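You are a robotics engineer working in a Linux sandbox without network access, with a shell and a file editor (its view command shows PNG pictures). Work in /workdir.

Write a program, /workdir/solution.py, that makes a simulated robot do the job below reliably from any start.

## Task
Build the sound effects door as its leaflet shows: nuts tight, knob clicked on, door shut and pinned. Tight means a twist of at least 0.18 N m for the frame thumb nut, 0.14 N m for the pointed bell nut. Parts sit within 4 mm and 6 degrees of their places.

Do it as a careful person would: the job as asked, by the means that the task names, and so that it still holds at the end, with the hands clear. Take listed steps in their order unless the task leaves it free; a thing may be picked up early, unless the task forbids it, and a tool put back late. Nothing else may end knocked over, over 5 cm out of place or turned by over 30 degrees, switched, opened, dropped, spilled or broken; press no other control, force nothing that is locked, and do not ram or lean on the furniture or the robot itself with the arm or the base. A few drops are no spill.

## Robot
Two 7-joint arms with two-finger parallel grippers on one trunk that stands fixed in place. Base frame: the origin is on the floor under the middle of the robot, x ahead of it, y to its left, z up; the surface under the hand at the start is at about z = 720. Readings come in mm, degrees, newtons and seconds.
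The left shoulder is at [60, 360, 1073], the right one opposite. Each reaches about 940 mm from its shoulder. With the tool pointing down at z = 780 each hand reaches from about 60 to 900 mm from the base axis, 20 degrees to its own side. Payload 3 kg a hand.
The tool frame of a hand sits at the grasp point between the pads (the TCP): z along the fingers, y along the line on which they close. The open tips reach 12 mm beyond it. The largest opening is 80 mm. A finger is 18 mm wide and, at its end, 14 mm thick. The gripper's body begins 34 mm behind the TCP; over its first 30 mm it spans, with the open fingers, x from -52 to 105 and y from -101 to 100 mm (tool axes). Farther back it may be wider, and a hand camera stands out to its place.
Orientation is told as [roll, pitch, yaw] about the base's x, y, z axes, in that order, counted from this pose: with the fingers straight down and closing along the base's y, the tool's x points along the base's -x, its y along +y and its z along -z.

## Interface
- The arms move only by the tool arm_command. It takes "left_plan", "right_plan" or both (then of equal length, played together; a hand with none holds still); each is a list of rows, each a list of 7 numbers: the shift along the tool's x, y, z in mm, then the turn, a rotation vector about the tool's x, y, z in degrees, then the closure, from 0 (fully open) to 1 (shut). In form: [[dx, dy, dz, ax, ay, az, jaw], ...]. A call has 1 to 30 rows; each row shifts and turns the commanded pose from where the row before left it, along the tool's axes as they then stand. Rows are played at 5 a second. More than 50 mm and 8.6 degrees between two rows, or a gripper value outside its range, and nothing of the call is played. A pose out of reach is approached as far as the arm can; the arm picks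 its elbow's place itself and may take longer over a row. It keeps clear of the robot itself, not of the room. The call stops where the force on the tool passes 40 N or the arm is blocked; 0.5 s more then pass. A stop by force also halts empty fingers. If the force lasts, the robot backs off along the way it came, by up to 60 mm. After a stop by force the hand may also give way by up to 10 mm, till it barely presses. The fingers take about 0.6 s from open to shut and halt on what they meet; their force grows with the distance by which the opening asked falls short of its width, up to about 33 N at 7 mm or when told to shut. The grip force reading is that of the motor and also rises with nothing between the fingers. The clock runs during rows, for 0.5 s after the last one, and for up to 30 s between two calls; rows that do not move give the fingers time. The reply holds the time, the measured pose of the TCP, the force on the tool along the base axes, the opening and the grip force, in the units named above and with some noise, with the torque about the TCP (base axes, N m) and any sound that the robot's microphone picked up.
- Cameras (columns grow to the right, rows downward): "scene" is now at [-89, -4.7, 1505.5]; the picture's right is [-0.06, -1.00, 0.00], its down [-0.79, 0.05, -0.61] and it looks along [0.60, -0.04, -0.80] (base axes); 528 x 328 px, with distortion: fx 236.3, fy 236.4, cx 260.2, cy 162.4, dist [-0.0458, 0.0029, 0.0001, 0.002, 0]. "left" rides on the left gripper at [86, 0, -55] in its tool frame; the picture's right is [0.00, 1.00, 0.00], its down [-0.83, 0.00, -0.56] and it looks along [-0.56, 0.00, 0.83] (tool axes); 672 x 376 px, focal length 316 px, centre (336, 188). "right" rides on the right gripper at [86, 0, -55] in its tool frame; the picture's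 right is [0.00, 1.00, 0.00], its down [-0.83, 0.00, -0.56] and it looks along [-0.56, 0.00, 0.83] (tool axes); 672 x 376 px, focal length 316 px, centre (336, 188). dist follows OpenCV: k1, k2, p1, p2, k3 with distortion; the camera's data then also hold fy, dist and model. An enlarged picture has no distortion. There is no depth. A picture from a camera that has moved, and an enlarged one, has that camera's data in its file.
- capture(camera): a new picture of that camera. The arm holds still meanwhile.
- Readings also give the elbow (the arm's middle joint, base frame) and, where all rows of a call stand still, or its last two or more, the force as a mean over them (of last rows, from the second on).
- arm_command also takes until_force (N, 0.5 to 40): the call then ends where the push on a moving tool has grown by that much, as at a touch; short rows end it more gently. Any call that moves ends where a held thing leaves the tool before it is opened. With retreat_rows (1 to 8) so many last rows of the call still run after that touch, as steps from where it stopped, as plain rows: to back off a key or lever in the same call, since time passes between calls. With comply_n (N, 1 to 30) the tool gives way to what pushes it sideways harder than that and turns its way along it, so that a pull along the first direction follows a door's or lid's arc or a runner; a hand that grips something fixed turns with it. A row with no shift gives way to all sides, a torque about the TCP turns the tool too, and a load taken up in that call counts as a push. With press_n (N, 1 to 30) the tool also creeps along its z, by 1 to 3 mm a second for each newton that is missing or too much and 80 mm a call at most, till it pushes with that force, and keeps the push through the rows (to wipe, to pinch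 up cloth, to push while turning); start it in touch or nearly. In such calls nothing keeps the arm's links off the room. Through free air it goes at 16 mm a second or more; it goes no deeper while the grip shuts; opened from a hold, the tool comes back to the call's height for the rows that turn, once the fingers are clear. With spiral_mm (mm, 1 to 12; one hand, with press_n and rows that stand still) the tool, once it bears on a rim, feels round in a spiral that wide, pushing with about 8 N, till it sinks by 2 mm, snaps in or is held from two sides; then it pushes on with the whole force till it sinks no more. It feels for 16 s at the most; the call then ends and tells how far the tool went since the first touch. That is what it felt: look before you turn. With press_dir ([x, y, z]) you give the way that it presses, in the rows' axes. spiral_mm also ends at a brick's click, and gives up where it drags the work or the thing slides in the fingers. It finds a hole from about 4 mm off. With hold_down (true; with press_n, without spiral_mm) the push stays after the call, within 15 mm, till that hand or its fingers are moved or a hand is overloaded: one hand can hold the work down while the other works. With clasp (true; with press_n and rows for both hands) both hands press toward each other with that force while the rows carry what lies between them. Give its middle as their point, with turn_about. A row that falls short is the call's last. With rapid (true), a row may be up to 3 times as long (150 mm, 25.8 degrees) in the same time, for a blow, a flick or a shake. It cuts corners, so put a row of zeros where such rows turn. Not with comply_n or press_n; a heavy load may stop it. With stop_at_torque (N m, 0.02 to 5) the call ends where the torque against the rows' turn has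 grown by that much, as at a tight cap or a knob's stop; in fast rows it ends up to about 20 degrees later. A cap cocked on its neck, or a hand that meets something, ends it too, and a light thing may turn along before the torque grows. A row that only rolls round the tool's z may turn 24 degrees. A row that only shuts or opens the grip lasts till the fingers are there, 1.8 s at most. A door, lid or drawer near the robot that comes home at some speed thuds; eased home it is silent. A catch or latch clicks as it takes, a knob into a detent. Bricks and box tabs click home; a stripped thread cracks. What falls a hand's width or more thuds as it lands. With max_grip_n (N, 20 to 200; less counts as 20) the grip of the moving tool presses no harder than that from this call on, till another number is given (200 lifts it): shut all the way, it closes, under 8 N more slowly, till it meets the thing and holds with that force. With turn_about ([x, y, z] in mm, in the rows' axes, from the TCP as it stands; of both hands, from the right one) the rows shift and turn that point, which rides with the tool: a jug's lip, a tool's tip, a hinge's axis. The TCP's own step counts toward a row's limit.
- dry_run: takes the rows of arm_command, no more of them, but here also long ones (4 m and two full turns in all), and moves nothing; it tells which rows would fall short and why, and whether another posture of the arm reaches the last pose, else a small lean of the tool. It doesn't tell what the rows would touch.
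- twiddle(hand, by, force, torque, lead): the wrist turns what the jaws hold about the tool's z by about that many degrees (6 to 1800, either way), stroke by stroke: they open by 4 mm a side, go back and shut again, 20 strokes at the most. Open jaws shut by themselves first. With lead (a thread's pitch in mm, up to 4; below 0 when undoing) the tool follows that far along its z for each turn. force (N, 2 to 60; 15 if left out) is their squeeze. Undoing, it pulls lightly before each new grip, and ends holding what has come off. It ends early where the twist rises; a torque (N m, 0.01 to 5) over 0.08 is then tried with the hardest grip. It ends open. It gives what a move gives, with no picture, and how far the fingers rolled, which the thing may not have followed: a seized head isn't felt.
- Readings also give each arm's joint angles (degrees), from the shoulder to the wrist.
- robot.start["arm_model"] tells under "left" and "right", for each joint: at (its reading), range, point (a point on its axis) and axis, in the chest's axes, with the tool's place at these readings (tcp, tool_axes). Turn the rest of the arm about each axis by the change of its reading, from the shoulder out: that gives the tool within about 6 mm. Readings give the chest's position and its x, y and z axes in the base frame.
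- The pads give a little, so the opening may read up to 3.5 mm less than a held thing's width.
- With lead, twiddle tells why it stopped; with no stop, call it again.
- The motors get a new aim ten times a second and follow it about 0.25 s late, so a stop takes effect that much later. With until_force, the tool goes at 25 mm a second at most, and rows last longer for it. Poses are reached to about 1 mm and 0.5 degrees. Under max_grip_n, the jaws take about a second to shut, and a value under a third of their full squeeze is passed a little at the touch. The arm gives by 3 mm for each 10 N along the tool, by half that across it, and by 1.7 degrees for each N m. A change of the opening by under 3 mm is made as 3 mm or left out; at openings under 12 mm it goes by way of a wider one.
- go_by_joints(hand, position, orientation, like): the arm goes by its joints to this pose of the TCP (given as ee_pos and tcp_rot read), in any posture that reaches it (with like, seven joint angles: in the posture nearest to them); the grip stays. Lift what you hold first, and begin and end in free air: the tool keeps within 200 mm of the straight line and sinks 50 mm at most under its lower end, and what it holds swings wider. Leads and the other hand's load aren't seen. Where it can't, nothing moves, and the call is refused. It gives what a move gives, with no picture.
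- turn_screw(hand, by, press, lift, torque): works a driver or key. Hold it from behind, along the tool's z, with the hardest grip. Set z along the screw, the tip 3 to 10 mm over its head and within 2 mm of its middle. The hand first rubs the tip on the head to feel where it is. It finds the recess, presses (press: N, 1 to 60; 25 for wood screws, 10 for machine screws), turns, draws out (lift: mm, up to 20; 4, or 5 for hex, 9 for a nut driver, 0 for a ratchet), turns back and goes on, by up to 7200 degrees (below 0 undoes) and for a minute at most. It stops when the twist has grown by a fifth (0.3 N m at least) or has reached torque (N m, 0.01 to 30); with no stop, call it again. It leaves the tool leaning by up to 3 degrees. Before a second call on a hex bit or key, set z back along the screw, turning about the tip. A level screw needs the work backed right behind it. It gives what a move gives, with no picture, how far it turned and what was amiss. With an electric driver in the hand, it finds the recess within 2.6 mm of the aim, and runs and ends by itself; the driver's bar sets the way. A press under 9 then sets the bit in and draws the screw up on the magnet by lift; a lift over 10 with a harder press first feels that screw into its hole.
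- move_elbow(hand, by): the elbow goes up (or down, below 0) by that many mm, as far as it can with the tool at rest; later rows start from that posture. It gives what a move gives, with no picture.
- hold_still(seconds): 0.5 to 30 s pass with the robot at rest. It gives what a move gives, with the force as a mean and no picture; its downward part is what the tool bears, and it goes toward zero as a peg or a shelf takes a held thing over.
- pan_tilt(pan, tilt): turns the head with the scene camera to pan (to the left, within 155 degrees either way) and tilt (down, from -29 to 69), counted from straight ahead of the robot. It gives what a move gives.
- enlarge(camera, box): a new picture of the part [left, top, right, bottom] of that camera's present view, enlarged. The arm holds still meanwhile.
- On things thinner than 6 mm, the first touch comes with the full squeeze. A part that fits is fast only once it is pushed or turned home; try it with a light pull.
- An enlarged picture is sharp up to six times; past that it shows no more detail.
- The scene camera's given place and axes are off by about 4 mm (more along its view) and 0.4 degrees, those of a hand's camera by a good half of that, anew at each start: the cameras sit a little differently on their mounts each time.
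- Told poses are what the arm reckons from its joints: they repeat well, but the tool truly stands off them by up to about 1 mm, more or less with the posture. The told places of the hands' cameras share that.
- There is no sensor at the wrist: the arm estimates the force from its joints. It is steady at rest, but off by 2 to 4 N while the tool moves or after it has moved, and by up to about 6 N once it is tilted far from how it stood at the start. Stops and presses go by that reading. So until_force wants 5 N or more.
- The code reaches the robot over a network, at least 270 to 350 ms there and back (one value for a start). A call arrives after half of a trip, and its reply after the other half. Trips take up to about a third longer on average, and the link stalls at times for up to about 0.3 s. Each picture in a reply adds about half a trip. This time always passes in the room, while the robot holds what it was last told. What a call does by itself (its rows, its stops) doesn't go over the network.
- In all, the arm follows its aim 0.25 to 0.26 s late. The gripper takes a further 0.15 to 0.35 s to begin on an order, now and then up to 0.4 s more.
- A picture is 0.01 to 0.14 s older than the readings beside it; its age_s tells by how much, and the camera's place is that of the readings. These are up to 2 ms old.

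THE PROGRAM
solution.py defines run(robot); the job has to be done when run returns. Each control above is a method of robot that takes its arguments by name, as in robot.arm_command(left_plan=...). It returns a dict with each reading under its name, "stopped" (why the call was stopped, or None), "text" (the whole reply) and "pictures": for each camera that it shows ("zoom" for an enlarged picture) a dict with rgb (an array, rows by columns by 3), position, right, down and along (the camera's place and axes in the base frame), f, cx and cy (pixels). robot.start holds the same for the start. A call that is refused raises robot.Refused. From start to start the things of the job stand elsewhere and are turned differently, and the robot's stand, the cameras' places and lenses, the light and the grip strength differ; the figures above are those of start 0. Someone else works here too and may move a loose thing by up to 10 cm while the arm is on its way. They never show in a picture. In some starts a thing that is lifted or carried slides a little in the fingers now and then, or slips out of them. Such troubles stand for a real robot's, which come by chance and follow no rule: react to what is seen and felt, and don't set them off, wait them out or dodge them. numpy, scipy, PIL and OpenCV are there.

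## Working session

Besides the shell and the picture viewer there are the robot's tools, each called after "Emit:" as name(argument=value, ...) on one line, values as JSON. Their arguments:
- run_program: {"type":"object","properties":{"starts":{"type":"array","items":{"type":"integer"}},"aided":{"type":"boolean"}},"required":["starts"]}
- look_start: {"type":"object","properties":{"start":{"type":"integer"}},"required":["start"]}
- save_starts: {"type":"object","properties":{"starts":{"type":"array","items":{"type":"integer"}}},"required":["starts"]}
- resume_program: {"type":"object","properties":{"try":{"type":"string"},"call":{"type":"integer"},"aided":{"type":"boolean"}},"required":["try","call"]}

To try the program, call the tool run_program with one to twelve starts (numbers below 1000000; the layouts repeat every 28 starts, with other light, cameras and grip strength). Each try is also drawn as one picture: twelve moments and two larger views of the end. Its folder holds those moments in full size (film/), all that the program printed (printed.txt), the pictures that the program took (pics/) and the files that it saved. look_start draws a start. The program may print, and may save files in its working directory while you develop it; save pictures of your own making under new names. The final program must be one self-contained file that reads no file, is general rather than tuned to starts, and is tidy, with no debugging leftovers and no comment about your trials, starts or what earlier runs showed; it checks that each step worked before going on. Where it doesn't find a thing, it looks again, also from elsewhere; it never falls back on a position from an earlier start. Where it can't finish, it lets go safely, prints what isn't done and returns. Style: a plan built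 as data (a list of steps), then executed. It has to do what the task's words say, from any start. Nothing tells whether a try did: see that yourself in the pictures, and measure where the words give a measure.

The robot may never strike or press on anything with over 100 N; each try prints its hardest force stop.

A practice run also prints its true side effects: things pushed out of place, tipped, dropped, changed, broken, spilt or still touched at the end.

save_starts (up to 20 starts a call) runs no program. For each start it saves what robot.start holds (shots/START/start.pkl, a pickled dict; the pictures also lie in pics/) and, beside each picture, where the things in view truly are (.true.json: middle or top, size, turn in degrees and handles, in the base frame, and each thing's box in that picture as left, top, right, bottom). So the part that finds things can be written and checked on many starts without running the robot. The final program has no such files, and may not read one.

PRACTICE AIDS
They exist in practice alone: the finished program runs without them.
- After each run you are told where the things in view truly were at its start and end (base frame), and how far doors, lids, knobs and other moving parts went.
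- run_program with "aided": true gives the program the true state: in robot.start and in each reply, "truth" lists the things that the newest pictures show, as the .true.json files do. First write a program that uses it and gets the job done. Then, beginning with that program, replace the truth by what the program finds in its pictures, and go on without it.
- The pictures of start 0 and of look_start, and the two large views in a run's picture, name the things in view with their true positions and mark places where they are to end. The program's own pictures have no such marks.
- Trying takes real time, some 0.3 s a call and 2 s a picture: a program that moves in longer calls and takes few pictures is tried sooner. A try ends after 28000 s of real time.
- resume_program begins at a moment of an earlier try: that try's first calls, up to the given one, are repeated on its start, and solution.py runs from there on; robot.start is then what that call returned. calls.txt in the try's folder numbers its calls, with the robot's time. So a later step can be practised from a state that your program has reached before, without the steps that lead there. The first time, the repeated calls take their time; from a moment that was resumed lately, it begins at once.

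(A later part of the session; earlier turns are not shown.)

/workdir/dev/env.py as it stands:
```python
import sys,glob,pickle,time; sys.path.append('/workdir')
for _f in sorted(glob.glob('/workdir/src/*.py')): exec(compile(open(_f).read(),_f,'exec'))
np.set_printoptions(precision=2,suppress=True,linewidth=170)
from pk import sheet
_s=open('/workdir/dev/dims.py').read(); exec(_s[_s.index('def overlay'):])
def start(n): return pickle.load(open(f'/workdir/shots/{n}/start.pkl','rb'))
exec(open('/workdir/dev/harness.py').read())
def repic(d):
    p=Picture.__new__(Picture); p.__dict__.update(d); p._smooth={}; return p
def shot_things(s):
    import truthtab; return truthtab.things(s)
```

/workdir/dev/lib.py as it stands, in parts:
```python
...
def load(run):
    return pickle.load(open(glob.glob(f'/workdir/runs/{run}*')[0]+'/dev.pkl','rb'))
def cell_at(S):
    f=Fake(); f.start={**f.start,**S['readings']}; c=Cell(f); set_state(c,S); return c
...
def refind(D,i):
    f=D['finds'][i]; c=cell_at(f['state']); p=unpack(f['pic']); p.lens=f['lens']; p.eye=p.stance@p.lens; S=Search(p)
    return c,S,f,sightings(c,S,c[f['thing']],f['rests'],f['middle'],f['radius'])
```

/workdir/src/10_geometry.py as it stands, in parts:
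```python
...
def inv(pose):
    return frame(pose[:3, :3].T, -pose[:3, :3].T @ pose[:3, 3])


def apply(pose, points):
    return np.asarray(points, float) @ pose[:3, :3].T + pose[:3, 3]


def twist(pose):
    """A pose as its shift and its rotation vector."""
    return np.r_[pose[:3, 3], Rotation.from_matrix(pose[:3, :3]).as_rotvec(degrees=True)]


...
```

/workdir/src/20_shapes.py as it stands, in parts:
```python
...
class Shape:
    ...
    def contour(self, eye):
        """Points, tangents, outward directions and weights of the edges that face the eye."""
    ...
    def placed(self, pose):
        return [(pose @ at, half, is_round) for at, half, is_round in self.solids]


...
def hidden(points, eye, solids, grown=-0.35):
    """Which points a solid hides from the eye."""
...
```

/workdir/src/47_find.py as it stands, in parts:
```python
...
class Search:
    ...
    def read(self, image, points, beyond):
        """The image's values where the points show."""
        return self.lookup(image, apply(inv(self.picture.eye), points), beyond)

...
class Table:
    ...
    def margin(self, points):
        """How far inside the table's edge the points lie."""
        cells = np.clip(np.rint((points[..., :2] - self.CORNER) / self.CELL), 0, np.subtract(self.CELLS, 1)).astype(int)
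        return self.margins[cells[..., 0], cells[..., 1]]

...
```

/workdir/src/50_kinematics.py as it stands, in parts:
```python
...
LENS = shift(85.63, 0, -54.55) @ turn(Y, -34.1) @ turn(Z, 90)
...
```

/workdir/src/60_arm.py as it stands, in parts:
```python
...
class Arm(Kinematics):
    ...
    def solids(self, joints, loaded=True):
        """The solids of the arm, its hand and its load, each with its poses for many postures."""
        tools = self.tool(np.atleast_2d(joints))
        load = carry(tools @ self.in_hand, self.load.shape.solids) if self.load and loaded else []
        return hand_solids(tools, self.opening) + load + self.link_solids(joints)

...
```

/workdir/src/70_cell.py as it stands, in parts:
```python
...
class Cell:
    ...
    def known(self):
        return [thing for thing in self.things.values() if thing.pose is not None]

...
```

Emit:
run_program(starts=[0,1,2,4,5,6,7,8,12], aided=true)

```text
start 0: the program ran to its end; ended at 1434 s after 457 calls; force stops 0; side effects: none; picture: runs/026_start0/film.png
truly, at the start (base frame, mm): door plinth middle [622.0, -24.0, 740.0], turned -140.0 degrees; hinge post middle [702.0, 124.0, 741.0], turned -131.0 degrees; latch post middle [361.0, -147.0, 745.0], turned -125.0 degrees; small door middle [510.0, -279.0, 806.0], turned -141.0 degrees; lintel middle [456.0, -131.0, 746.0], turned -43.0 degrees; bell dome middle [859.0, 123.0, 729.0], turned -77.0 degrees; locking pin middle [634.0, -214.0, 727.0], turned -21.0 degrees; china door knob middle [715.0, -123.0, 733.0], turned -101.0 degrees; frame thumb nut middle [606.0, 259.0, 727.0], turned -39.0 degrees; frame thumb nut middle [396.0, -3.0, 727.0], turned 85.0 degrees; pointed bell nut middle [586.0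, 116.0, 731.0], turned -70.0 degrees; slotted door rest middle [518.0, -286.0, 732.0], turned -141.0 degrees; door leaflet middle [820.0, -279.0, 853.0], turned -129.0 degrees; pin block middle [753.0, -60.0, 735.0], turned -135.0 degrees; yellow jumper plug middle [927.0, 148.0, 727.0], turned -135.0 degrees; yellow jumper plug middle [952.0, 174.0, 727.0], turned -135.0 degrees
truly, at the end (base frame, mm): door plinth middle [623.0, -25.0, 740.0], turned -140.0 degrees; hinge post middle [682.0, 13.0, 842.0], turned -140.0 degrees; latch post middle [576.0, -71.0, 841.0], turned -141.0 degrees; small door middle [619.0, -23.0, 842.0], turned -141.0 degrees; lintel middle [633.0, -37.0, 951.0], turned 40.0 degrees; bell dome middle [633.0, -37.0, 957.0], turned -34.0 degrees; china door knob middle [590.0, -32.0, 821.0], turned -141.0 degrees; frame thumb nut middle [686.0, 8.0, 950.0], turned -25.0 degrees; frame thumb nut middle [579.0, -82.0, 950.0], turned 86.0 degrees; pointed bell nut middle [633.0, -37.0, 978.0], turned -33.0 degrees
[457] The door is built, shut and pinned.

start 1: the program ran to its end; ended at 953 s after 431 calls; force stops 0; side effects: fx latch post is still touched; picture: runs/026_start1/film.png
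truly, at the start (base frame, mm): door plinth middle [669.0, 280.0, 740.0], turned 48.0 degrees; hinge post middle [745.0, 464.0, 741.0], turned -131.0 degrees; latch post middle [462.0, 130.0, 745.0], turned -138.0 degrees; small door middle [569.0, 9.0, 806.0], turned -134.0 degrees; lintel middle [527.0, 159.0, 746.0], turned -45.0 degrees; bell dome middle [885.0, 297.0, 729.0], turned 46.0 degrees; locking pin middle [523.0, 273.0, 727.0], turned -70.0 degrees; china door knob middle [941.0, 389.0, 733.0], turned -36.0 degrees; frame thumb nut middle [579.0, 335.0, 727.0], turned -129.0 degrees; frame thumb nut middle [723.0, 181.0, 727.0], turned -19.0 degrees; pointed bell nut middle [356.0, 104.0, 731.0], turned -42.0 degrees; slotted door rest middle [578.0, 3.0, 732.0], turned -134.0 degrees
truly, at the end (base frame, mm): door plinth middle [674.0, 278.0, 740.0], turned 47.0 degrees; hinge post middle [620.0, 234.0, 842.0], turned 47.0 degrees; latch post middle [426.0, 116.0, 793.0], turned 140.0 degrees; small door middle [569.0, 9.0, 806.0], turned -134.0 degrees; lintel middle [527.0, 159.0, 746.0], turned -45.0 degrees; bell dome middle [615.0, 426.0, 729.0], turned -74.0 degrees; frame thumb nut middle [579.0, 335.0, 727.0], turned -129.0 degrees; frame thumb nut middle [490.0, 325.0, 727.0], turned 10.0 degrees; pointed bell nut middle [356.0, 104.0, 731.0], turned -42.0 degrees; slotted door rest middle [578.0, 3.0, 732.0], turned -134.0 degrees; pin block middle [824.0, 223.0, 735.0], turned -135.0 degrees
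[423] Trouble with clearing the hands: the latch post is not seen in the right hand.
[425] Trouble with clearing the hands: the latch post is not seen in the right hand.
[427] Trouble with clearing the hands: the latch post is not seen in the right hand.
[429] Trouble with clearing the hands: the latch post is not seen in the right hand.
[431] Trouble with clearing the hands: the latch post is not seen in the right hand.
[431] Not done: stand the latch post in its socket; hang the door; click the knob on; shut the door; pin the door; lay the lintel on the posts; tighte

start 2: the program ran to its end; ended at 1705 s after 588 calls; force stops 0; side effects: none; picture: runs/026_start2/film.png
truly, at the start (base frame, mm): door plinth middle [676.0, 172.0, 740.0], turned -139.0 degrees; hinge post middle [818.0, 292.0, 741.0], turned -136.0 degrees; latch post middle [471.0, 48.0, 745.0], turned -141.0 degrees; small door middle [690.0, -22.0, 806.0], turned -120.0 degrees; lintel middle [520.0, 107.0, 746.0], turned -47.0 degrees; bell dome middle [660.0, 386.0, 729.0], turned 117.0 degrees; locking pin middle [749.0, 460.0, 727.0], turned 83.0 degrees; china door knob middle [861.0, 417.0, 733.0], turned -129.0 degrees; frame thumb nut middle [607.0, 272.0, 727.0], turned -147.0 degrees; frame thumb nut middle [516.0, 188.0, 727.0], turned 16.0 degrees; pointed bell nut middle [413.0, 16.0, 731.0], turned -113.0 degrees; slotted door rest middle [700.0, -27.0, 732.0], turned -120.0 degrees; door leaflet middle [851.0, -121.0, 853.0], turned -129.0 degrees
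truly, at the end (base frame, mm): door plinth middle [675.0, 171.0, 740.0], turned -139.0 degrees; hinge post middle [733.0, 211.0, 841.0], turned -138.0 degrees; latch post middle [629.0, 124.0, 841.0], turned -139.0 degrees; small door middle [671.0, 173.0, 842.0], turned -139.0 degrees; lintel middle [686.0, 159.0, 951.0], turned 41.0 degrees; bell dome middle [685.0, 158.0, 957.0], turned 36.0 degrees; china door knob middle [643.0, 162.0, 821.0], turned 41.0 degrees; frame thumb nut middle [738.0, 205.0, 950.0], turned -70.0 degrees; frame thumb nut middle [633.0, 113.0, 950.0], turned 63.0 degrees; pointed bell nut middle [686.0, 159.0, 978.0], turned -65.0 degrees
[184] Trouble with the step 'stand the latch post in its socket': the latch post is not seen in the left hand.
[290] Trouble with the step 'click the knob on': the knob does not go onto its spindle.
[381] Trouble with the step 'lay the lintel on the posts': the lintel is not seen in the left hand.
[456] Trouble with the step 'tighten a thumb nut on the hinge post': the first nut is not seen in its place.
[504] Trouble with the step 'tighten a thumb nut on the latch post': the second nut is not seen in its place.
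[588] The door is built, shut and pinned.

start 4: the program ran to its end; ended at 1476 s after 455 calls; force stops 0; side effects: none; picture: runs/026_start4/film.png
truly, at the start (base frame, mm): door plinth middle [672.0, 184.0, 740.0], turned -135.0 degrees; hinge post middle [769.0, 331.0, 741.0], turned -134.0 degrees; latch post middle [422.0, 57.0, 745.0], turned -140.0 degrees; small door middle [654.0, 3.0, 806.0], turned -149.0 degrees; lintel middle [461.0, 151.0, 746.0], turned -55.0 degrees; bell dome middle [768.0, 114.0, 729.0], turned -109.0 degrees; locking pin middle [910.0, 258.0, 727.0], turned -161.0 degrees; china door knob middle [658.0, 318.0, 733.0], turned 137.0 degrees; frame thumb nut middle [773.0, 398.0, 727.0], turned 159.0 degrees; frame thumb nut middle [610.0, 358.0, 727.0], turned -38.0 degrees; pointed bell nut middle [643.0, 432.0, 731.0], turned 158.0 degrees; slotted door rest middle [661.0, -6.0, 732.0], turned -149.0 degrees
truly, at the end (base frame, mm): door plinth middle [672.0, 183.0, 740.0], turned -135.0 degrees; hinge post middle [728.0, 226.0, 842.0], turned -135.0 degrees; latch post middle [630.0, 133.0, 841.0], turned -135.0 degrees; small door middle [668.0, 185.0, 842.0], turned -135.0 degrees; lintel middle [684.0, 172.0, 951.0], turned 45.0 degrees; bell dome middle [684.0, 171.0, 957.0], turned -66.0 degrees; locking pin middle [617.0, 146.0, 859.0], turned 76.0 degrees; china door knob middle [640.0, 173.0, 821.0], turned -136.0 degrees; frame thumb nut middle [634.0, 123.0, 950.0], turned 163.0 degrees; frame thumb nut middle [732.0, 222.0, 950.0], turned 10.0 degrees; pointed bell nut middle [684.0, 172.0, 978.0], turned 110.0 degrees
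[455] The door is built, shut and pinned.

start 5: the program ran to its end; ended at 1643 s after 567 calls; force stops 0; side effects: none; picture: runs/026_start5/film.png
truly, at the start (base frame, mm): door plinth middle [621.0, 153.0, 740.0], turned -142.0 degrees; hinge post middle [731.0, 311.0, 741.0], turned -134.0 degrees; latch post middle [371.0, 22.0, 745.0], turned -128.0 degrees; small door middle [582.0, -65.0, 806.0], turned -136.0 degrees; lintel middle [460.0, 59.0, 746.0], turned 137.0 degrees; bell dome middle [818.0, 335.0, 729.0], turned 37.0 degrees; locking pin middle [739.0, 82.0, 727.0], turned 109.0 degrees; china door knob middle [389.0, 197.0, 733.0], turned 59.0 degrees; frame thumb nut middle [612.0, 309.0, 727.0], turned -79.0 degrees; frame thumb nut middle [500.0, 267.0, 727.0], turned -30.0 degrees; pointed bell nut middle [661.0, 44.0, 731.0], turned 126.0 degrees; slotted door rest middle [590.0, -72.0, 732.0], turned -136.0 degrees; door leaflet middle [866.0, -79.0, 853.0], turned -123.0 degrees
truly, at the end (base frame, mm): door plinth middle [622.0, 153.0, 740.0], turned -142.0 degrees; hinge post middle [682.0, 189.0, 842.0], turned -142.0 degrees; latch post middle [574.0, 109.0, 842.0], turned -142.0 degrees; small door middle [618.0, 154.0, 842.0], turned -142.0 degrees; lintel middle [633.0, 140.0, 951.0], turned -142.0 degrees; bell dome middle [633.0, 140.0, 957.0], turned 76.0 degrees; locking pin middle [562.0, 123.0, 859.0], turned -79.0 degrees; china door knob middle [589.0, 146.0, 821.0], turned 38.0 degrees; frame thumb nut middle [687.0, 183.0, 950.0], turned -5.0 degrees; frame thumb nut middle [577.0, 97.0, 950.0], turned 21.0 degrees; pointed bell nut middle [633.0, 140.0, 978.0], turned -81.0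 degrees
[129] Trouble with the step 'pin the door': the pin is not where it was.
[527] Trouble with the step 'tighten the bell nut': the bell nut does not go onto its stud.
[567] The door is built, shut and pinned.

start 6: the program ran to its end; ended at 1566 s after 542 calls; force stops 0; side effects: none; picture: runs/026_start6/film.png
truly, at the start (base frame, mm): door plinth middle [643.0, 84.0, 740.0], turned -124.0 degrees; hinge post middle [724.0, 227.0, 741.0], turned -135.0 degrees; latch post middle [410.0, -15.0, 745.0], turned -134.0 degrees; small door middle [555.0, -173.0, 806.0], turned -130.0 degrees; lintel middle [476.0, 5.0, 746.0], turned -44.0 degrees; bell dome middle [829.0, 247.0, 729.0], turned -42.0 degrees; locking pin middle [740.0, 332.0, 727.0], turned -102.0 degrees; china door knob middle [563.0, 192.0, 733.0], turned -33.0 degrees; frame thumb nut middle [524.0, 154.0, 727.0], turned -63.0 degrees; frame thumb nut middle [369.0, -103.0, 727.0], turned -72.0 degrees; pointed bell nut middle [429.0, 118.0, 731.0], turned 87.0 degrees; slotted door rest middle [564.0, -178.0, 732.0], turned -130.0 degrees; door leaflet middle [920.0, -115.0, 853.0], turned -123.0 degrees; pin block middle [788.0, 46.0, 735.0], turned -135.0 degrees
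truly, at the end (base frame, mm): door plinth middle [645.0, 83.0, 740.0], turned -125.0 degrees; hinge post middle [692.0, 135.0, 842.0], turned -125.0 degrees; latch post middle [611.0, 27.0, 842.0], turned -126.0 degrees; small door middle [641.0, 84.0, 842.0], turned -126.0 degrees; lintel middle [659.0, 74.0, 951.0], turned 55.0 degrees; bell dome middle [659.0, 74.0, 957.0], turned -110.0 degrees; china door knob middle [615.0, 67.0, 821.0], turned -126.0 degrees; frame thumb nut middle [698.0, 131.0, 950.0], turned -1.0 degrees; frame thumb nut middle [618.0, 17.0, 950.0], turned 25.0 degrees; pointed bell nut middle [659.0, 74.0, 978.0], turned 74.0 degrees
[56] Trouble with the step 'stand the hinge post in its socket': the hinge post is not where it was.
[115] Trouble with the step 'stand the hinge post in its socket': the hinge post is not where it should be.
[432] Trouble with the step 'put the dome on': the left hand has not got the dome.
[447] Trouble with the step 'put the dome on': the left arm was stopped: stopped in row 4 (left hand): the arm was blocked (forearm on something outsi
[465] Trouble with the step 'put the dome on': the left hand has not got the dome.
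[542] The door is built, shut and pinned.

start 7: the program ran to its end; ended at 1492 s after 495 calls; force stops 0; side effects: none; picture: runs/026_start7/film.png
truly, at the start (base frame, mm): door plinth middle [610.0, 106.0, 740.0], turned -129.0 degrees; hinge post middle [712.0, 230.0, 741.0], turned -130.0 degrees; latch post middle [424.0, -43.0, 745.0], turned -139.0 degrees; small door middle [597.0, -156.0, 806.0], turned -118.0 degrees; lintel middle [481.0, -17.0, 746.0], turned -43.0 degrees; bell dome middle [837.0, 286.0, 729.0], turned -133.0 degrees; locking pin middle [719.0, -22.0, 727.0], turned -37.0 degrees; china door knob middle [527.0, 229.0, 733.0], turned 59.0 degrees; frame thumb nut middle [823.0, 102.0, 727.0], turned -120.0 degrees; frame thumb nut middle [443.0, 155.0, 727.0], turned -54.0 degrees; pointed bell nut middle [710.0, -91.0, 731.0], turned -38.0 degrees; slotted door rest middle [608.0, -160.0, 732.0], turned -118.0 degrees; pin block middle [788.0, 46.0, 735.0], turned -135.0 degrees; door leaflet middle [897.0, -136.0, 853.0], turned -130.0 degrees
truly, at the end (base frame, mm): door plinth middle [610.0, 106.0, 740.0], turned -129.0 degrees; hinge post middle [661.0, 154.0, 842.0], turned -129.0 degrees; latch post middle [573.0, 52.0, 842.0], turned -129.0 degrees; small door middle [606.0, 107.0, 842.0], turned -130.0 degrees; lintel middle [623.0, 96.0, 951.0], turned 51.0 degrees; bell dome middle [623.0, 96.0, 957.0], turned -84.0 degrees; china door knob middle [579.0, 92.0, 821.0], turned 50.0 degrees; frame thumb nut middle [578.0, 42.0, 950.0], turned -78.0 degrees; frame thumb nut middle [666.0, 150.0, 950.0], turned 2.0 degrees; pointed bell nut middle [623.0, 96.0, 978.0], turned 40.0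 degrees
[79] Trouble with the step 'pin the door': the pin is not where it was.
[495] The door is built, shut and pinned.

start 8: the program ran to its end; ended at 747 s after 426 calls; force stops 0; side effects: none; picture: runs/026_start8/film.png
truly, at the start (base frame, mm): door plinth middle [591.0, -337.0, 740.0], turned -175.0 degrees; hinge post middle [749.0, -287.0, 741.0], turned -178.0 degrees; latch post middle [347.0, -262.0, 745.0], turned 177.0 degrees; small door middle [421.0, -457.0, 806.0], turned -177.0 degrees; lintel middle [436.0, -226.0, 746.0], turned -94.0 degrees; bell dome middle [783.0, -458.0, 729.0], turned 151.0 degrees; locking pin middle [887.0, -480.0, 727.0], turned 86.0 degrees; china door knob middle [525.0, -228.0, 733.0], turned 78.0 degrees; frame thumb nut middle [826.0, -156.0, 727.0], turned 148.0 degrees; frame thumb nut middle [544.0, -488.0, 727.0], turned 51.0 degrees; pointed bell nut middle [600.0, -159.0, 731.0], turned -99.0 degrees; slotted door rest middle [423.0, -468.0, 732.0], turned -177.0 degrees; door leaflet middle [629.0, -644.0, 853.0], turned -176.0 degrees
truly, at the end (base frame, mm): door plinth middle [591.0, -337.0, 740.0], turned -175.0 degrees; hinge post middle [749.0, -287.0, 741.0], turned -178.0 degrees; latch post middle [347.0, -262.0, 745.0], turned 177.0 degrees; small door middle [421.0, -457.0, 806.0], turned -177.0 degrees; lintel middle [436.0, -226.0, 746.0], turned -94.0 degrees; bell dome middle [783.0, -458.0, 729.0], turned 151.0 degrees; locking pin middle [887.0, -480.0, 727.0], turned 86.0 degrees; china door knob middle [525.0, -228.0, 733.0], turned 78.0 degrees; frame thumb nut middle [826.0, -156.0, 727.0], turned 148.0 degrees; frame thumb nut middle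 [653.0, -507.0, 732.0], turned 101.0 degrees; pointed bell nut middle [600.0, -159.0, 731.0], turned -99.0 degrees; slotted door rest middle [423.0, -468.0, 732.0], turned -177.0 degrees; door leaflet middle [629.0, -644.0, 853.0], turned -176.0 degrees
truly, parts that move: brown master mailer left inner wall turns from 90 (shut) to 0 (open) degrees: 0 at the start, 0 to 0 on the way, 0 at the end
[190] Trouble with the step 'tighten a thumb nut on the hinge post': the first nut is not found.
[252] Trouble with the step 'tighten a thumb nut on the hinge post': the first nut is not where it was.
[339] Trouble with the step 'tighten a thumb nut on the hinge post': the first nut is not found.
[424] Trouble with the step 'tighten a thumb nut on the hinge post': the first nut is not found.
[424] Stopping: the step 'tighten a thumb nut on the hinge post' is given up.
[426] Not done: stand the hinge post in its socket; stand the latch post in its socket; hang the door; click the knob on; shut the door; pin the door;

start 12: the program ran to its end; ended at 117 s after 50 calls; force stops 0; side effects: none; picture: runs/026_start12/film.png
truly, at the start (base frame, mm): door plinth middle [738.0, 28.0, 740.0], turned -137.0 degrees; hinge post middle [890.0, 200.0, 741.0], turned -118.0 degrees; latch post middle [506.0, -54.0, 745.0], turned -131.0 degrees; small door middle [689.0, -209.0, 806.0], turned -142.0 degrees; lintel middle [590.0, -46.0, 746.0], turned -41.0 degrees; bell dome middle [841.0, -65.0, 729.0], turned 134.0 degrees; locking pin middle [590.0, 88.0, 727.0], turned 17.0 degrees; china door knob middle [627.0, 155.0, 733.0], turned -9.0 degrees; frame thumb nut middle [747.0, 273.0, 727.0], turned -174.0 degrees; frame thumb nut middle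 [536.0, -169.0, 727.0], turned -57.0 degrees; pointed bell nut middle [658.0, 113.0, 731.0], turned 29.0 degrees; slotted door rest middle [697.0, -216.0, 732.0], turned -142.0 degrees
truly, at the end (base frame, mm): door plinth middle [738.0, 28.0, 740.0], turned -137.0 degrees; hinge post middle [890.0, 200.0, 741.0], turned -118.0 degrees; latch post middle [506.0, -54.0, 745.0], turned -131.0 degrees; small door middle [689.0, -209.0, 806.0], turned -142.0 degrees; lintel middle [590.0, -46.0, 746.0], turned -41.0 degrees; bell dome middle [841.0, -65.0, 729.0], turned 134.0 degrees; locking pin middle [590.0, 88.0, 727.0], turned 17.0 degrees; china door knob middle [627.0, 155.0, 733.0], turned -9.0 degrees; frame thumb nut middle [747.0, 273.0, 727.0], turned -174.0 degrees; frame thumb nut middle [536.0, -169.0, 727.0], turned -57.0 degrees; pointed bell nut middle [658.0, 113.0, 731.0], turned 29.0 degrees; slotted door rest middle [697.0, -216.0, 732.0], turned -142.0 degrees; pin block middle [894.0, 11.0, 735.0], turned -135.0 degrees
Traceback (most recent call last):
  File "solution.py", line 2443, in <lambda>
    new=lambda *a,**k:f(old,*a,**k)
                      ~^^^^^^^^^^^
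```

```bash
cd /workdir; tail -32 runs/026_start12/log.txt | cut -c1-170; echo; grep -n "==" runs/026_start1/log.txt | head -30 | cut -c1-80; cat dev/vm.py dev/vf.py dev/lg.py
```

```text
  [12] f0 scene plinth 0.95/0.63 [732.1 28.0 740.2] [738.0, 28.0, 740.0] yaw -137.0 tilt 0
  [12] f1 scene door 0.91/0.00 [699.9 -216.7 805.7] [689.0, -209.0, 806.0] yaw -142.0 tilt 90
  [12] f2 scene hinge post 0.96/0.70 [883.1 201.7 737.2] [890.0, 200.0, 741.0] yaw -118.0 tilt 90
  [12] f3 scene latch post 0.96/0.60 [501.9 -53.8 735.0] [506.0, -54.0, 745.0] yaw -131.0 tilt 90
  [12] f4 scene lintel 0.98/0.70 [590.1 -46.9 732.8] [590.0, -46.0, 746.0] yaw -41.0 tilt 0
  [12] f5 scene leaflet 0.60/0.44 [1023.5 -188.6 846.8] 
  [12] f6 scene pin block 1.00/0.00 [895.0 9.5 735.0] 
  [12] f7 scene first nut 1.00/0.91 [536.2 -169.9 727.6] [747.0, 273.0, 727.0] yaw -174.0 tilt 0 [536.0, -169.0, 727.0] yaw -57.0 tilt 0
  [12] f8 scene second nut 0.91/0.47 [746.8 272.4 727.7] [747.0, 273.0, 727.0] yaw -174.0 tilt 0 [536.0, -169.0, 727.0] yaw -57.0 tilt 0
  [12] f9 scene bell nut 1.00/0.48 [657.9 112.0 731.4] [658.0, 113.0, 731.0] yaw 29.0 tilt 0
  [12] f10 scene pin 0.84/0.56 [592.0 81.3 726.6] [590.0, 88.0, 727.0] yaw 17.0 tilt 90
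  [12] f11 scene knob 0.96/0.49 [627.8 153.9 737.5] [627.0, 155.0, 733.0] yaw -9.0 tilt 0
  [12] f12 scene dome 0.89/0.42 [841.7 -66.0 729.5] [841.0, -65.0, 729.0] yaw 134.0 tilt 0
  [14] f13 left plinth 0.64/0.00 [739.0 29.1 738.5] [738.0, 28.0, 740.0] yaw -137.0 tilt 0
  [30] f14 right first nut 0.93/0.00 [535.1 -168.6 727.6] [747.0, 273.0, 727.0] yaw -174.0 tilt 0 [536.0, -169.0, 727.0] yaw -57.0 tilt 0
  [33] f15 left second nut 0.75/0.00 [747.6 273.6 727.5] [747.0, 273.0, 727.0] yaw -174.0 tilt 0 [536.0, -169.0, 727.0] yaw -57.0 tilt 0
  [35] f16 left bell nut 0.90/0.00 [658.9 113.4 731.3] [658.0, 113.0, 731.0] yaw 29.0 tilt 0
  [37] f17 left pin 0.00/0.00 False [590.0, 88.0, 727.0] yaw 17.0 tilt 90
  [48] f18 scene pin 0.83/0.55 [591.6 81.3 726.8] [590.0, 88.0, 727.0] yaw 17.0 tilt 90
Traceback (most recent call last):
  File "solution.py", line 2443, in <lambda>
    new=lambda *a,**k:f(old,*a,**k)
                      ~^^^^^^^^^^^^
  File "solution.py", line 2472, in _
    o=[s for s,P,_ in r if P is not None and (gap(P,r[0][1])[0]>10 or t.kind in('plinth','door','pin') and angle_between(P[:3,0]+P[:3,2],r[0][1][:3,0]+r[0][1][:3,2])>20)]
                                              ~~~^^^^^^^^^^^
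  File "solution.py", line 67, in gap
    step = twist(inv(a) @ b)
                 ~~~~~~~^~~
ValueError: matmul: Input operand 1 does not have enough dimensions (has 0, gufunc core with signature (n?,k),(k,m?)->(n?,m?) requires 1)

== end call 50 t=116 cpu=31

27:== recover 63 call 63 t=171 cpu=66
40:== recover 82 call 82 t=209 cpu=75
54:== recover 102 call 102 t=259 cpu=94
69:== recover 123 call 123 t=312 cpu=113
94:== recover 157 call 157 t=380 cpu=127
141:== fit hinge post call 225 t=505 cpu=142
207:== recover 295 call 295 t=698 cpu=175
212:== fit latch post call 307 t=708 cpu=180
225:== recover 317 call 317 t=744 cpu=186
248:== recover 353 call 353 t=808 cpu=198
264:== recover 374 call 374 t=843 cpu=201
274:== recover 389 call 389 t=870 cpu=206
283:== recover 403 call 403 t=897 cpu=212
320:== end call 431 t=952 cpu=223
exec(open('/workdir/dev/lib.py').read())
show(load(sys.argv[1]),[int(x) for x in sys.argv[2:]])
exec(open('/workdir/dev/lib.py').read())
if __name__=='__main__':
    D=load(sys.argv[1]); I={}
    for i in map(int,sys.argv[2:]):
        c,S,f,r=refind(D,i); p=S.picture; im=p.rgb.copy(); t=c[f['thing']]; print(i,[(round(s,2),P is not None and P[:3,3].round()) for s,P,_ in r[:3]])
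        t.pose=r[0][1]; draw(im,p,c,[t.name],(0,255,0)); pm=np.uint8(np.dstack([S.painted(t.kind),S.painted('table')*.5,S.painted(t.kind)])*255)
        if p.camera=='scene':
            u,v=np.clip(p.project(t.pose[:3,3] if t.pose is not None else f['middle']).astype(int),(336,188),(1164,712)); im,pm=(a[v-188:v+188,u-336:u+336] for a in(im,pm))
        I[f'f{i} {t.name}']=dict(rgb=np.ascontiguousarray(im)); I[f'f{i} paint']=dict(rgb=np.ascontiguousarray(pm))
    sheet(I,list(I),'v/a.png',2,True,.8)
import pickle,glob,sys
d=pickle.load(open(glob.glob(f'/workdir/runs/{sys.argv[1]}*')[0]+'/dev.pkl','rb'))
lo,hi=int(sys.argv[2]),int(sys.argv[3]) if len(sys.argv)>3 else 10**6
for n,c,kw,r in d['log']:
    if lo<=n<=hi and c not in('capture','enlarge'):
        for h in 'left','right':
            if h+'_plan' in kw or kw.get('hand')==h:
                print(n,c[:7],h[0],len(kw.get(h+'_plan',[])),r.get('clock'),*[r.get(h+'_'+k) for k in('ee_pos','tcp_rot','grip_width','grip_force','ft_force','ft_torque')],{k:v for k,v in kw.items() if not k.endswith('plan') and k not in('hand','like','position','orientation')} or '')
```

```bash
cd /workdir; sed -i 's/for s,P,_ in r if P is not None and (gap/for s,P,_ in r if P is not None and r[0][1] is not None and (gap/' dev/harness.py; python3 dev/vf.py 026_start12 13 17 15; grep -h " f[0-9]* \(left\|right\)" runs/026*/log.txt | awk '{n=$4; if($5!~/\//){n=n" "$5; s=$6}else s=$5; split(s,a,"/"); d[n]=d[n]" "a[1]} END{for(k in d) print k":"d[k]}' | cut -c1-300
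```

```text
13 [(np.float64(0.62), array([739.,  29., 758.])), (np.float64(0.62), array([739.,  29., 758.])), (np.float64(0.62), array([739.,  29., 758.]))]
17 [(0.0, False)]
15 [(np.float64(0.75), array([748., 274., 720.])), (np.float64(0.48), array([746., 281., 720.])), (0.0, False)]
latch post: 0.81
first nut: 0.99 0.95 0.93 0.97 0.97 0.93 0.97 0.88 0.97 0.57 0.72 0.66 0.54 0.82 0.69 0.63 0.64 0.39 0.33 0.12 0.52 0.00 0.64 0.67 0.00 0.41 0.45 0.44 0.59 0.67 0.46 0.71 0.67 0.53 0.71 0.66 0.54 0.73 0.58 0.58 0.68 0.70 0.76 0.40 0.74 0.00 0.40 0.12 0.00 0.60 0.31 0.39 0.00 0.52 0.52 0.00 0.59 0.61
hinge post: 0.93
bell nut: 0.94 0.98 0.90 0.80 0.90 0.86 0.86 0.86 0.98
second nut: 0.98 0.97 0.75 0.98 0.96 0.96 0.98 0.72 0.90 0.99
plinth: 0.97 0.95 0.64 1.00 0.98 0.96 0.98 0.81 0.97
pin: 0.95 0.87 0.82 0.00 0.85 0.92 0.87 0.79 0.95 0.92 0.91 0.83
knob: 0.00 1.00 1.00 0.28 0.47 0.36 1.00 1.00 0.53 0.43 1.00 1.00 1.00 1.00
dome: 0.76 0.92 0.84 0.77 0.32 0.69 0.81 0.94 0.94
```

View /workdir/v/a.png

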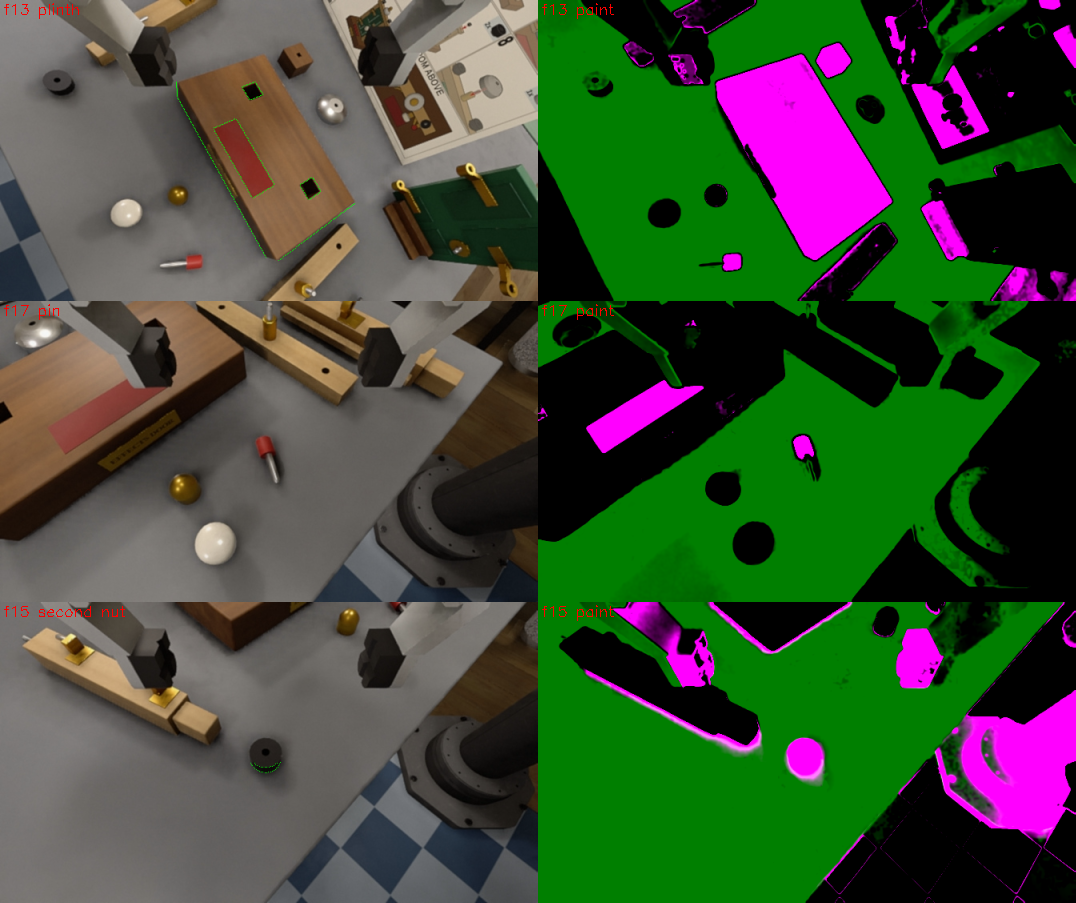

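```bash
cd /workdir; cat > /tmp/q.py <<'E'
exec(open('/workdir/dev/lib.py').read())
D=load('026_start12')
for i in (13,15,17):
    c,S,f,r=refind(D,i); p=S.picture; t=c[f['thing']]
    P=r[0][1] if r[0][1] is not None else t.pose
    print(i,'pose',twist(P),'eye',p.eye[:3,3], 'middle',f['middle'],f['radius'])
    pts,_,w=t.shape.contour(apply(inv(P),p.eye[:3,3])); pts=apply(P,pts)
    print(len(pts),[(k,hidden(pts,p.eye[:3,3],[s]).sum()) for k,s in enumerate(p.blockers) if hidden(pts,p.eye[:3,3],[s]).any()],[(o.name,hidden(pts,p.eye[:3,3],o.solids()).sum()) for o in c.known() if hidden(pts,p.eye[:3,3],o.solids()).any()], hidden(pts,p.eye[:3,3],t.shape.placed(P)).sum())
    print(c.table.margin(P[None,:3,3]))
E
python3 /tmp/q.py
```

```text
13 pose [ 738.92   29.11  757.52    0.04   -0.06 -136.33] eye [ 621.16   93.2  1028.64] middle [739.08  27.15 740.98] 75.58453624570996
1723 [] [('plinth', np.int64(1063))] 760
[244.82]
15 pose [747.62 273.62 719.92  -0.     0.     0.  ] eye [746.29 360.28 916.66] middle [746.77 272.41 727.66] 30.108215381675656
311 [(4, np.int64(190))] [('second nut', np.int64(118))] 104
[82.16]
17 pose [584.02 107.08 726.55  89.25  13.57  13.57] eye [590.59 172.09 924.28] middle [592.03  81.35 726.56] 33.50492767678216
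212 [(4, np.int64(190))] [('pin', np.int64(9))] 9
[82.16]
```

```bash
cd /workdir; grep -h lenses runs/02[56]*/log.txt; cat > /tmp/q.py <<'E'
exec(open('/workdir/dev/lib.py').read())
D=load('026_start12')
c=cell_at(D['states']['end']); print([twist(inv(LENS)@a.lens) for a in c.arms])
for i in (15,17):
    c,S,f,r=refind(D,i); p=S.picture
    print(twist(inv(p.stance)@p.blockers[4][0]), twist(inv(p.stance)@p.blockers[3][0]), twist(p.lens))
E
python3 /tmp/q.py
```

```text
lenses [-1.0 2.7 -2.4 -0.1 -0.2 -0.1] [0.7 0.7 0.1 0.1 -0.1 0.1] [4.4 -1.2 -2.8 0.2 0.1 0.1] clutter 2449
lenses [0.5 0.3 -1.3 -0.2 -0.1 -0.1] [2.1 -0.1 -2.2 0.3 0.2 0.0] [-4.9 -0.8 5.5 0.0 0.0 0.1] clutter 2217
lenses [1.1 -0.7 1.6 0.3 -0.0 0.1] [-2.0 -0.5 0.1 -0.0 0.1 -0.0] [-3.9 -4.3 -4.5 -0.1 -0.0 0.1] clutter 2203
lenses [0.9 0.1 2.2 -0.1 -0.0 0.0] [-0.4 1.6 -0.3 0.0 0.0 -0.2] [-0.9 0.8 5.8 -0.5 0.0 0.1] clutter 2403
lenses [0.1 0.5 -0.4 -0.1 -0.1 -0.1] [2.2 -0.4 1.8 0.2 -0.4 0.2] [-5.4 -3.8 -6.6 -0.0 0.5 -0.3] clutter 2282
lenses [-0.1 -0.7 -3.0 0.1 0.1 -0.3] [1.0 1.0 -5.9 0.2 0.2 0.1] [2.1 -1.0 -1.5 0.2 -0.0 0.1] clutter 2307
lenses [0.7 0.5 1.2 0.1 0.2 -0.0] [0.2 -0.1 -2.0 -0.0 -0.0 0.3] [-0.8 -1.4 4.9 -0.1 -0.2 -0.1] clutter 2402
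lenses [-0.9 2.7 -2.4 -0.1 -0.2 -0.0] [0.7 0.6 0.1 0.1 -0.1 0.0] [4.3 -1.7 -2.7 0.2 0.1 0.1] clutter 2446
lenses [0.5 0.3 -1.3 -0.2 -0.1 -0.1] [2.2 -0.0 -2.3 0.3 0.1 -0.0] [-4.3 -0.8 5.5 0.0 -0.0 0.1] clutter 2213
lenses [1.2 -0.8 1.7 0.3 -0.0 0.2] [-2.0 -0.6 0.1 -0.1 0.1 -0.0] [0.5 -0.2 -7.1 0.1 -0.3 0.2] clutter 2216
lenses [0.1 0.5 -0.4 -0.0 -0.1 -0.1] [2.4 -0.3 1.8 0.2 -0.4 0.2] [-5.7 -3.9 -6.3 -0.0 0.5 -0.2] clutter 2272
lenses [-0.0 -0.7 -3.1 0.1 0.1 -0.3] [1.0 1.0 -5.9 0.2 0.2 0.1] [2.3 -1.1 -1.4 0.2 -0.0 0.1] clutter 2288
lenses [0.7 0.5 1.2 0.1 0.2 -0.0] [0.2 -0.1 -2.0 -0.1 -0.0 0.3] [-0.3 -1.6 4.9 -0.1 -0.2 -0.1] clutter 2401
lenses [0.9 0.0 -5.7 -0.2 0.1 -0.2] [-0.0 -0.1 4.7 -0.1 0.2 -0.3] [-0.7 -5.4 -2.1 -0.3 0.2 0.1] clutter 2505
lenses [1.4 1.8 1.3 -0.0 -0.2 0.1] [1.8 2.2 -2.4 0.0 0.0 -0.0] [-1.5 -4.4 -0.5 -0.7 0.3 0.1] clutter 2904
[array([-0.63,  1.77, -6.4 ,  0.  ,  0.03,  0.08]), array([-0.74, -0.95,  1.1 , -0.07, -0.08, -0.08])]
[ 59.9    0.01 -78.76  -0.07  66.78  -0.01] [ 93.94   0.04 -65.88  -0.05 -33.79   0.04] [ 87.75  -0.63 -60.84 -26.75 -26.67  87.16]
[ 60.08  -0.36 -78.78   0.07  66.76  -0.22] [ 94.12  -0.47 -65.89  -0.12 -33.82  -0.18] [ 87.75  -0.63 -60.84 -26.75 -26.67  87.16]
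```

```bash
cd /workdir; sed -n '22,140p' runs/026_start1/log.txt | cut -c1-150 | grep -v "TOUCH" | head -90
```

```text
  fetch knob l45 2.8
  [60] m0 l2 knob 1.00 [1.0 -1.0 0.0 -0.0 -0.0 -0.0] 
  [62] arm_command left F=[-0.4, -0.3, -1.6] z=749.7 w=36.5 stopped=stopped in row 7 (left hand): the arm was blocked (forearm on something outside); 
  [63] arm_command left F=[0.2, 0.2, -1.4] z=803.1 w=36.5 stopped= the left forearm leant on something, up to 6 N stops so far: 1
[63] Trouble with the step 'click the knob on': the left hand has not got the knob.
== recover 63 call 63 t=171 cpu=66
  [64] arm_command left F=[0.2, 0.1, -0.5] z=1104.9 w=36.5 stopped= stops so far: 1
  [65] arm_command left F=[0.7, -1.3, -0.9] z=1098.6 w=36.5 stopped= stops so far: 1
  [66] pan_tilt right F=[0.5, 2.5, -0.6] z=1100.9 w=79.9 stopped= stops so far: 1
  [75] m1 s1 plinth 0.99 
  fetch knob l45 3.2
  [76] arm_command left F=[-0.3, -1.1, -1.5] z=835.6 w=36.5 stopped= stops so far: 1
  [77] arm_command left F=[0.1, -0.7, -1.4] z=797.9 w=36.5 stopped= stops so far: 1
  [79] m2 l2 knob 1.00 
  [80] arm_command left F=[-0.9, 0.2, -0.8] z=761.1 w=36.5 stopped= stops so far: 1
  [81] arm_command left F=[-0.2, 0.0, -0.8] z=752.9 w=36.5 stopped=stopped in row 7 (left hand): the force on the tool changed by as much as was asked
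  [82] arm_command left F=[0.7, 0.0, -2.0] z=804.1 w=36.5 stopped= the left forearm leant on something, up to 13 N stops so far: 1
[82] Trouble with the step 'click the knob on': the left hand has not got the knob.
== recover 82 call 82 t=209 cpu=75
  [83] arm_command left F=[0.4, -0.2, 0.4] z=1107.1 w=36.5 stopped= stops so far: 1
  [84] arm_command left F=[0.7, -0.3, -0.6] z=1097.8 w=36.5 stopped= stops so far: 1
  [85] pan_tilt right F=[1.1, -1.6, 1.0] z=1100.9 w=79.9 stopped= stops so far: 1
  [94] m3 s1 plinth 1.00 
  fetch knob l53 3.6
  [95] arm_command left F=[-0.1, 0.0, -1.1] z=855.4 w=36.5 stopped= stops so far: 1
  [96] arm_command left F=[0.6, 0.9, -1.2] z=789.2 w=36.5 stopped= stops so far: 1
  [97] go_by_joints left F=[0.6, -0.1, -2.1] z=788.0 w=36.5 stopped= stops so far: 1
  [99] m4 l2 knob 1.00 
  [100] arm_command left F=[-0.5, 0.2, -1.5] z=760.1 w=36.5 stopped= the left forearm leant on something, up to 6 N stops so far: 1
  [101] arm_command left F=[-0.7, -0.3, -1.5] z=760.7 w=36.5 stopped=stopped in row 2 (left hand): the arm was blocked; the commanded pose is now the 
  [102] arm_command left F=[0.6, 0.0, -3.0] z=805.6 w=36.5 stopped= the left forearm leant on something, up to 6 N stops so far: 2
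[102] Trouble with the step 'click the knob on': the left hand has not got the knob.
== recover 102 call 102 t=259 cpu=94
  [103] arm_command left F=[0.1, -0.7, -1.9] z=1101.8 w=36.5 stopped= stops so far: 2
  [104] arm_command left F=[1.0, -0.4, -0.4] z=1098.8 w=36.5 stopped= stops so far: 2
  [105] go_by_joints left F=[0.6, -0.7, 0.1] z=1100.4 w=36.5 stopped= stops so far: 2
  [106] pan_tilt right F=[1.1, -0.7, 0.0] z=1100.9 w=79.9 stopped= stops so far: 2
  [115] m5 s1 plinth 0.99 
  fetch knob l45 3.7
  [116] arm_command left F=[-0.7, -0.4, -0.9] z=828.1 w=36.5 stopped= stops so far: 2
  [117] arm_command left F=[-0.3, 0.8, -1.1] z=797.5 w=36.5 stopped= stops so far: 2
  [118] go_by_joints left F=[-0.2, -0.2, -1.5] z=796.5 w=36.5 stopped= stops so far: 2
  [120] m6 l2 knob 1.00 
  [121] arm_command left F=[-0.3, -1.1, -0.8] z=762.5 w=36.5 stopped= stops so far: 2
  [122] arm_command left F=[-0.7, -0.3, -1.8] z=763.3 w=36.5 stopped=stopped in row 7 (left hand): the arm was blocked (forearm on something outside);
  [123] arm_command left F=[-0.1, -0.4, -1.4] z=816.3 w=36.5 stopped= stops so far: 3
[123] Trouble with the step 'click the knob on': the left hand has not got the knob.
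== recover 123 call 123 t=312 cpu=113
  [124] arm_command left F=[0.8, -0.8, -0.1] z=1107.5 w=36.5 stopped= stops so far: 3
  [125] arm_command left F=[0.2, -0.1, -0.7] z=1099.7 w=36.5 stopped= stops so far: 3
  [126] pan_tilt right F=[0.6, -1.0, 2.0] z=1100.9 w=79.9 stopped= stops so far: 3
  [135] m7 s1 plinth 0.99 [1.9 -4.3 0.0 -0.0 0.0 -1.4] 
  fetch pin l90 1.3
  [136] arm_command left F=[0.3, -0.2, -0.7] z=1099.6 w=14.6 stopped= stops so far: 3
  [137] arm_command left F=[-0.2, -0.2, 0.9] z=824.3 w=14.6 stopped= stops so far: 3
  [138] arm_command left F=[0.2, -0.7, 0.5] z=808.4 w=14.6 stopped= stops so far: 3
  [139] go_by_joints left F=[0.5, -0.4, -0.5] z=808.8 w=14.6 stopped= stops so far: 3
  [141] m8 l2 pin 0.92 [0.1 0.7 3.9 1.2 -0.0 0.0] 
  [142] arm_command left F=[-0.5, -0.8, 0.4] z=758.5 w=14.6 stopped= stops so far: 3
  [143] arm_command left F=[0.8, -0.4, 0.3] z=734.1 w=14.6 stopped= stops so far: 3
  [144] arm_command left F=[0.9, -0.4, 0.4] z=734.3 w=4.3 stopped= stops so far: 3
  [145] arm_command left F=[0.0, -1.2, -0.3] z=790.0 w=4.3 stopped= stops so far: 3
  [147] m9 l2 pin* 0.86 
  [148] arm_command left F=[0.3, -0.3, 0.3] z=903.8 w=4.3 stopped= stops so far: 3
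  [149] arm_command left F=[-0.3, -0.5, 0.3] z=788.1 w=4.3 stopped= stops so far: 3
  [151] m10 l2 pin* 0.82 
  [152] arm_command left F=[-0.3, -0.9, -0.6] z=742.1 w=4.3 stopped= stops so far: 3
  [153] arm_command left F=[-0.3, -1.1, 0.5] z=734.3 w=4.3 stopped=stopped in row 8 (left hand): the force on the tool changed by as much as was asked
  [154] arm_command left F=[-0.2, -0.9, 0.3] z=734.3 w=14.4 stopped= stops so far: 3
  [155] arm_command left F=[1.1, 0.3, 0.0] z=808.8 w=14.4 stopped= stops so far: 3
  [157] m11 l2 pin 0.36 UNSEEN
[157] Trouble with the step 'pin the door': the pin is not where it was.
== recover 157 call 157 t=380 cpu=127
  [158] arm_command left F=[-0.2, -0.5, -0.4] z=1121.5 w=14.4 stopped= stops so far: 3
  [159] arm_command left F=[0.1, -1.2, 0.1] z=1096.3 w=14.4 stopped= stops so far: 3
  [160] go_by_joints left F=[-0.9, -1.0, 0.7] z=1099.7 w=14.4 stopped= stops so far: 3
  [161] pan_tilt right F=[0.8, 0.1, 0.7] z=1100.9 w=79.9 stopped= stops so far: 3
  [170] m12 s1 plinth 0.99 
  [171] pan_tilt right F=[0.8, -0.1, 0.7] z=1100.9 w=79.9 stopped= stops so far: 3
  [180] f20 scene pin 0.88/0.65 [675.8 -119.7 726.7] [665.0, -123.0, 727.0] yaw 121.0 tilt 90
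  [181] arm_command right F=[2.1, 0.1, 0.9] z=832.4 w=79.9 stopped= stops so far: 3
  [182] f21 right pin 0.82/0.60 [674.2 -120.3 726.4] [665.0, -123.0, 727.0] yaw 121.0 tilt 90
  fetch second nut l0 0.2
  [183] arm_command right F=[1.1, 0.0, -0.5] z=1099.6 w=79.9 stopped= stops so far: 3
  [184] arm_command left F=[-0.1, -0.8, 0.4] z=1099.9 w=34.4 stopped= stops so far: 3
  [185] arm_command left F=[0.5, -0.6, 0.4] z=808.4 w=34.4 stopped= stops so far: 3
  [187] m13 l2 second nut 0.96 [-2.9 -2.3 0.1 -0.0 0.0 0.0] 
  [188] arm_command left F=[-0.3, -0.2, 0.2] z=760.7 w=34.4 stopped= stops so far: 3
  [189] arm_command left F=[1.8, -1.4, 1.1] z=735.5 w=34.4 stopped= stops so far: 3
  [190] arm_command left F=[1.8, -1.2, 0.9] z=735.5 w=24.7 stopped= stops so far: 3
```

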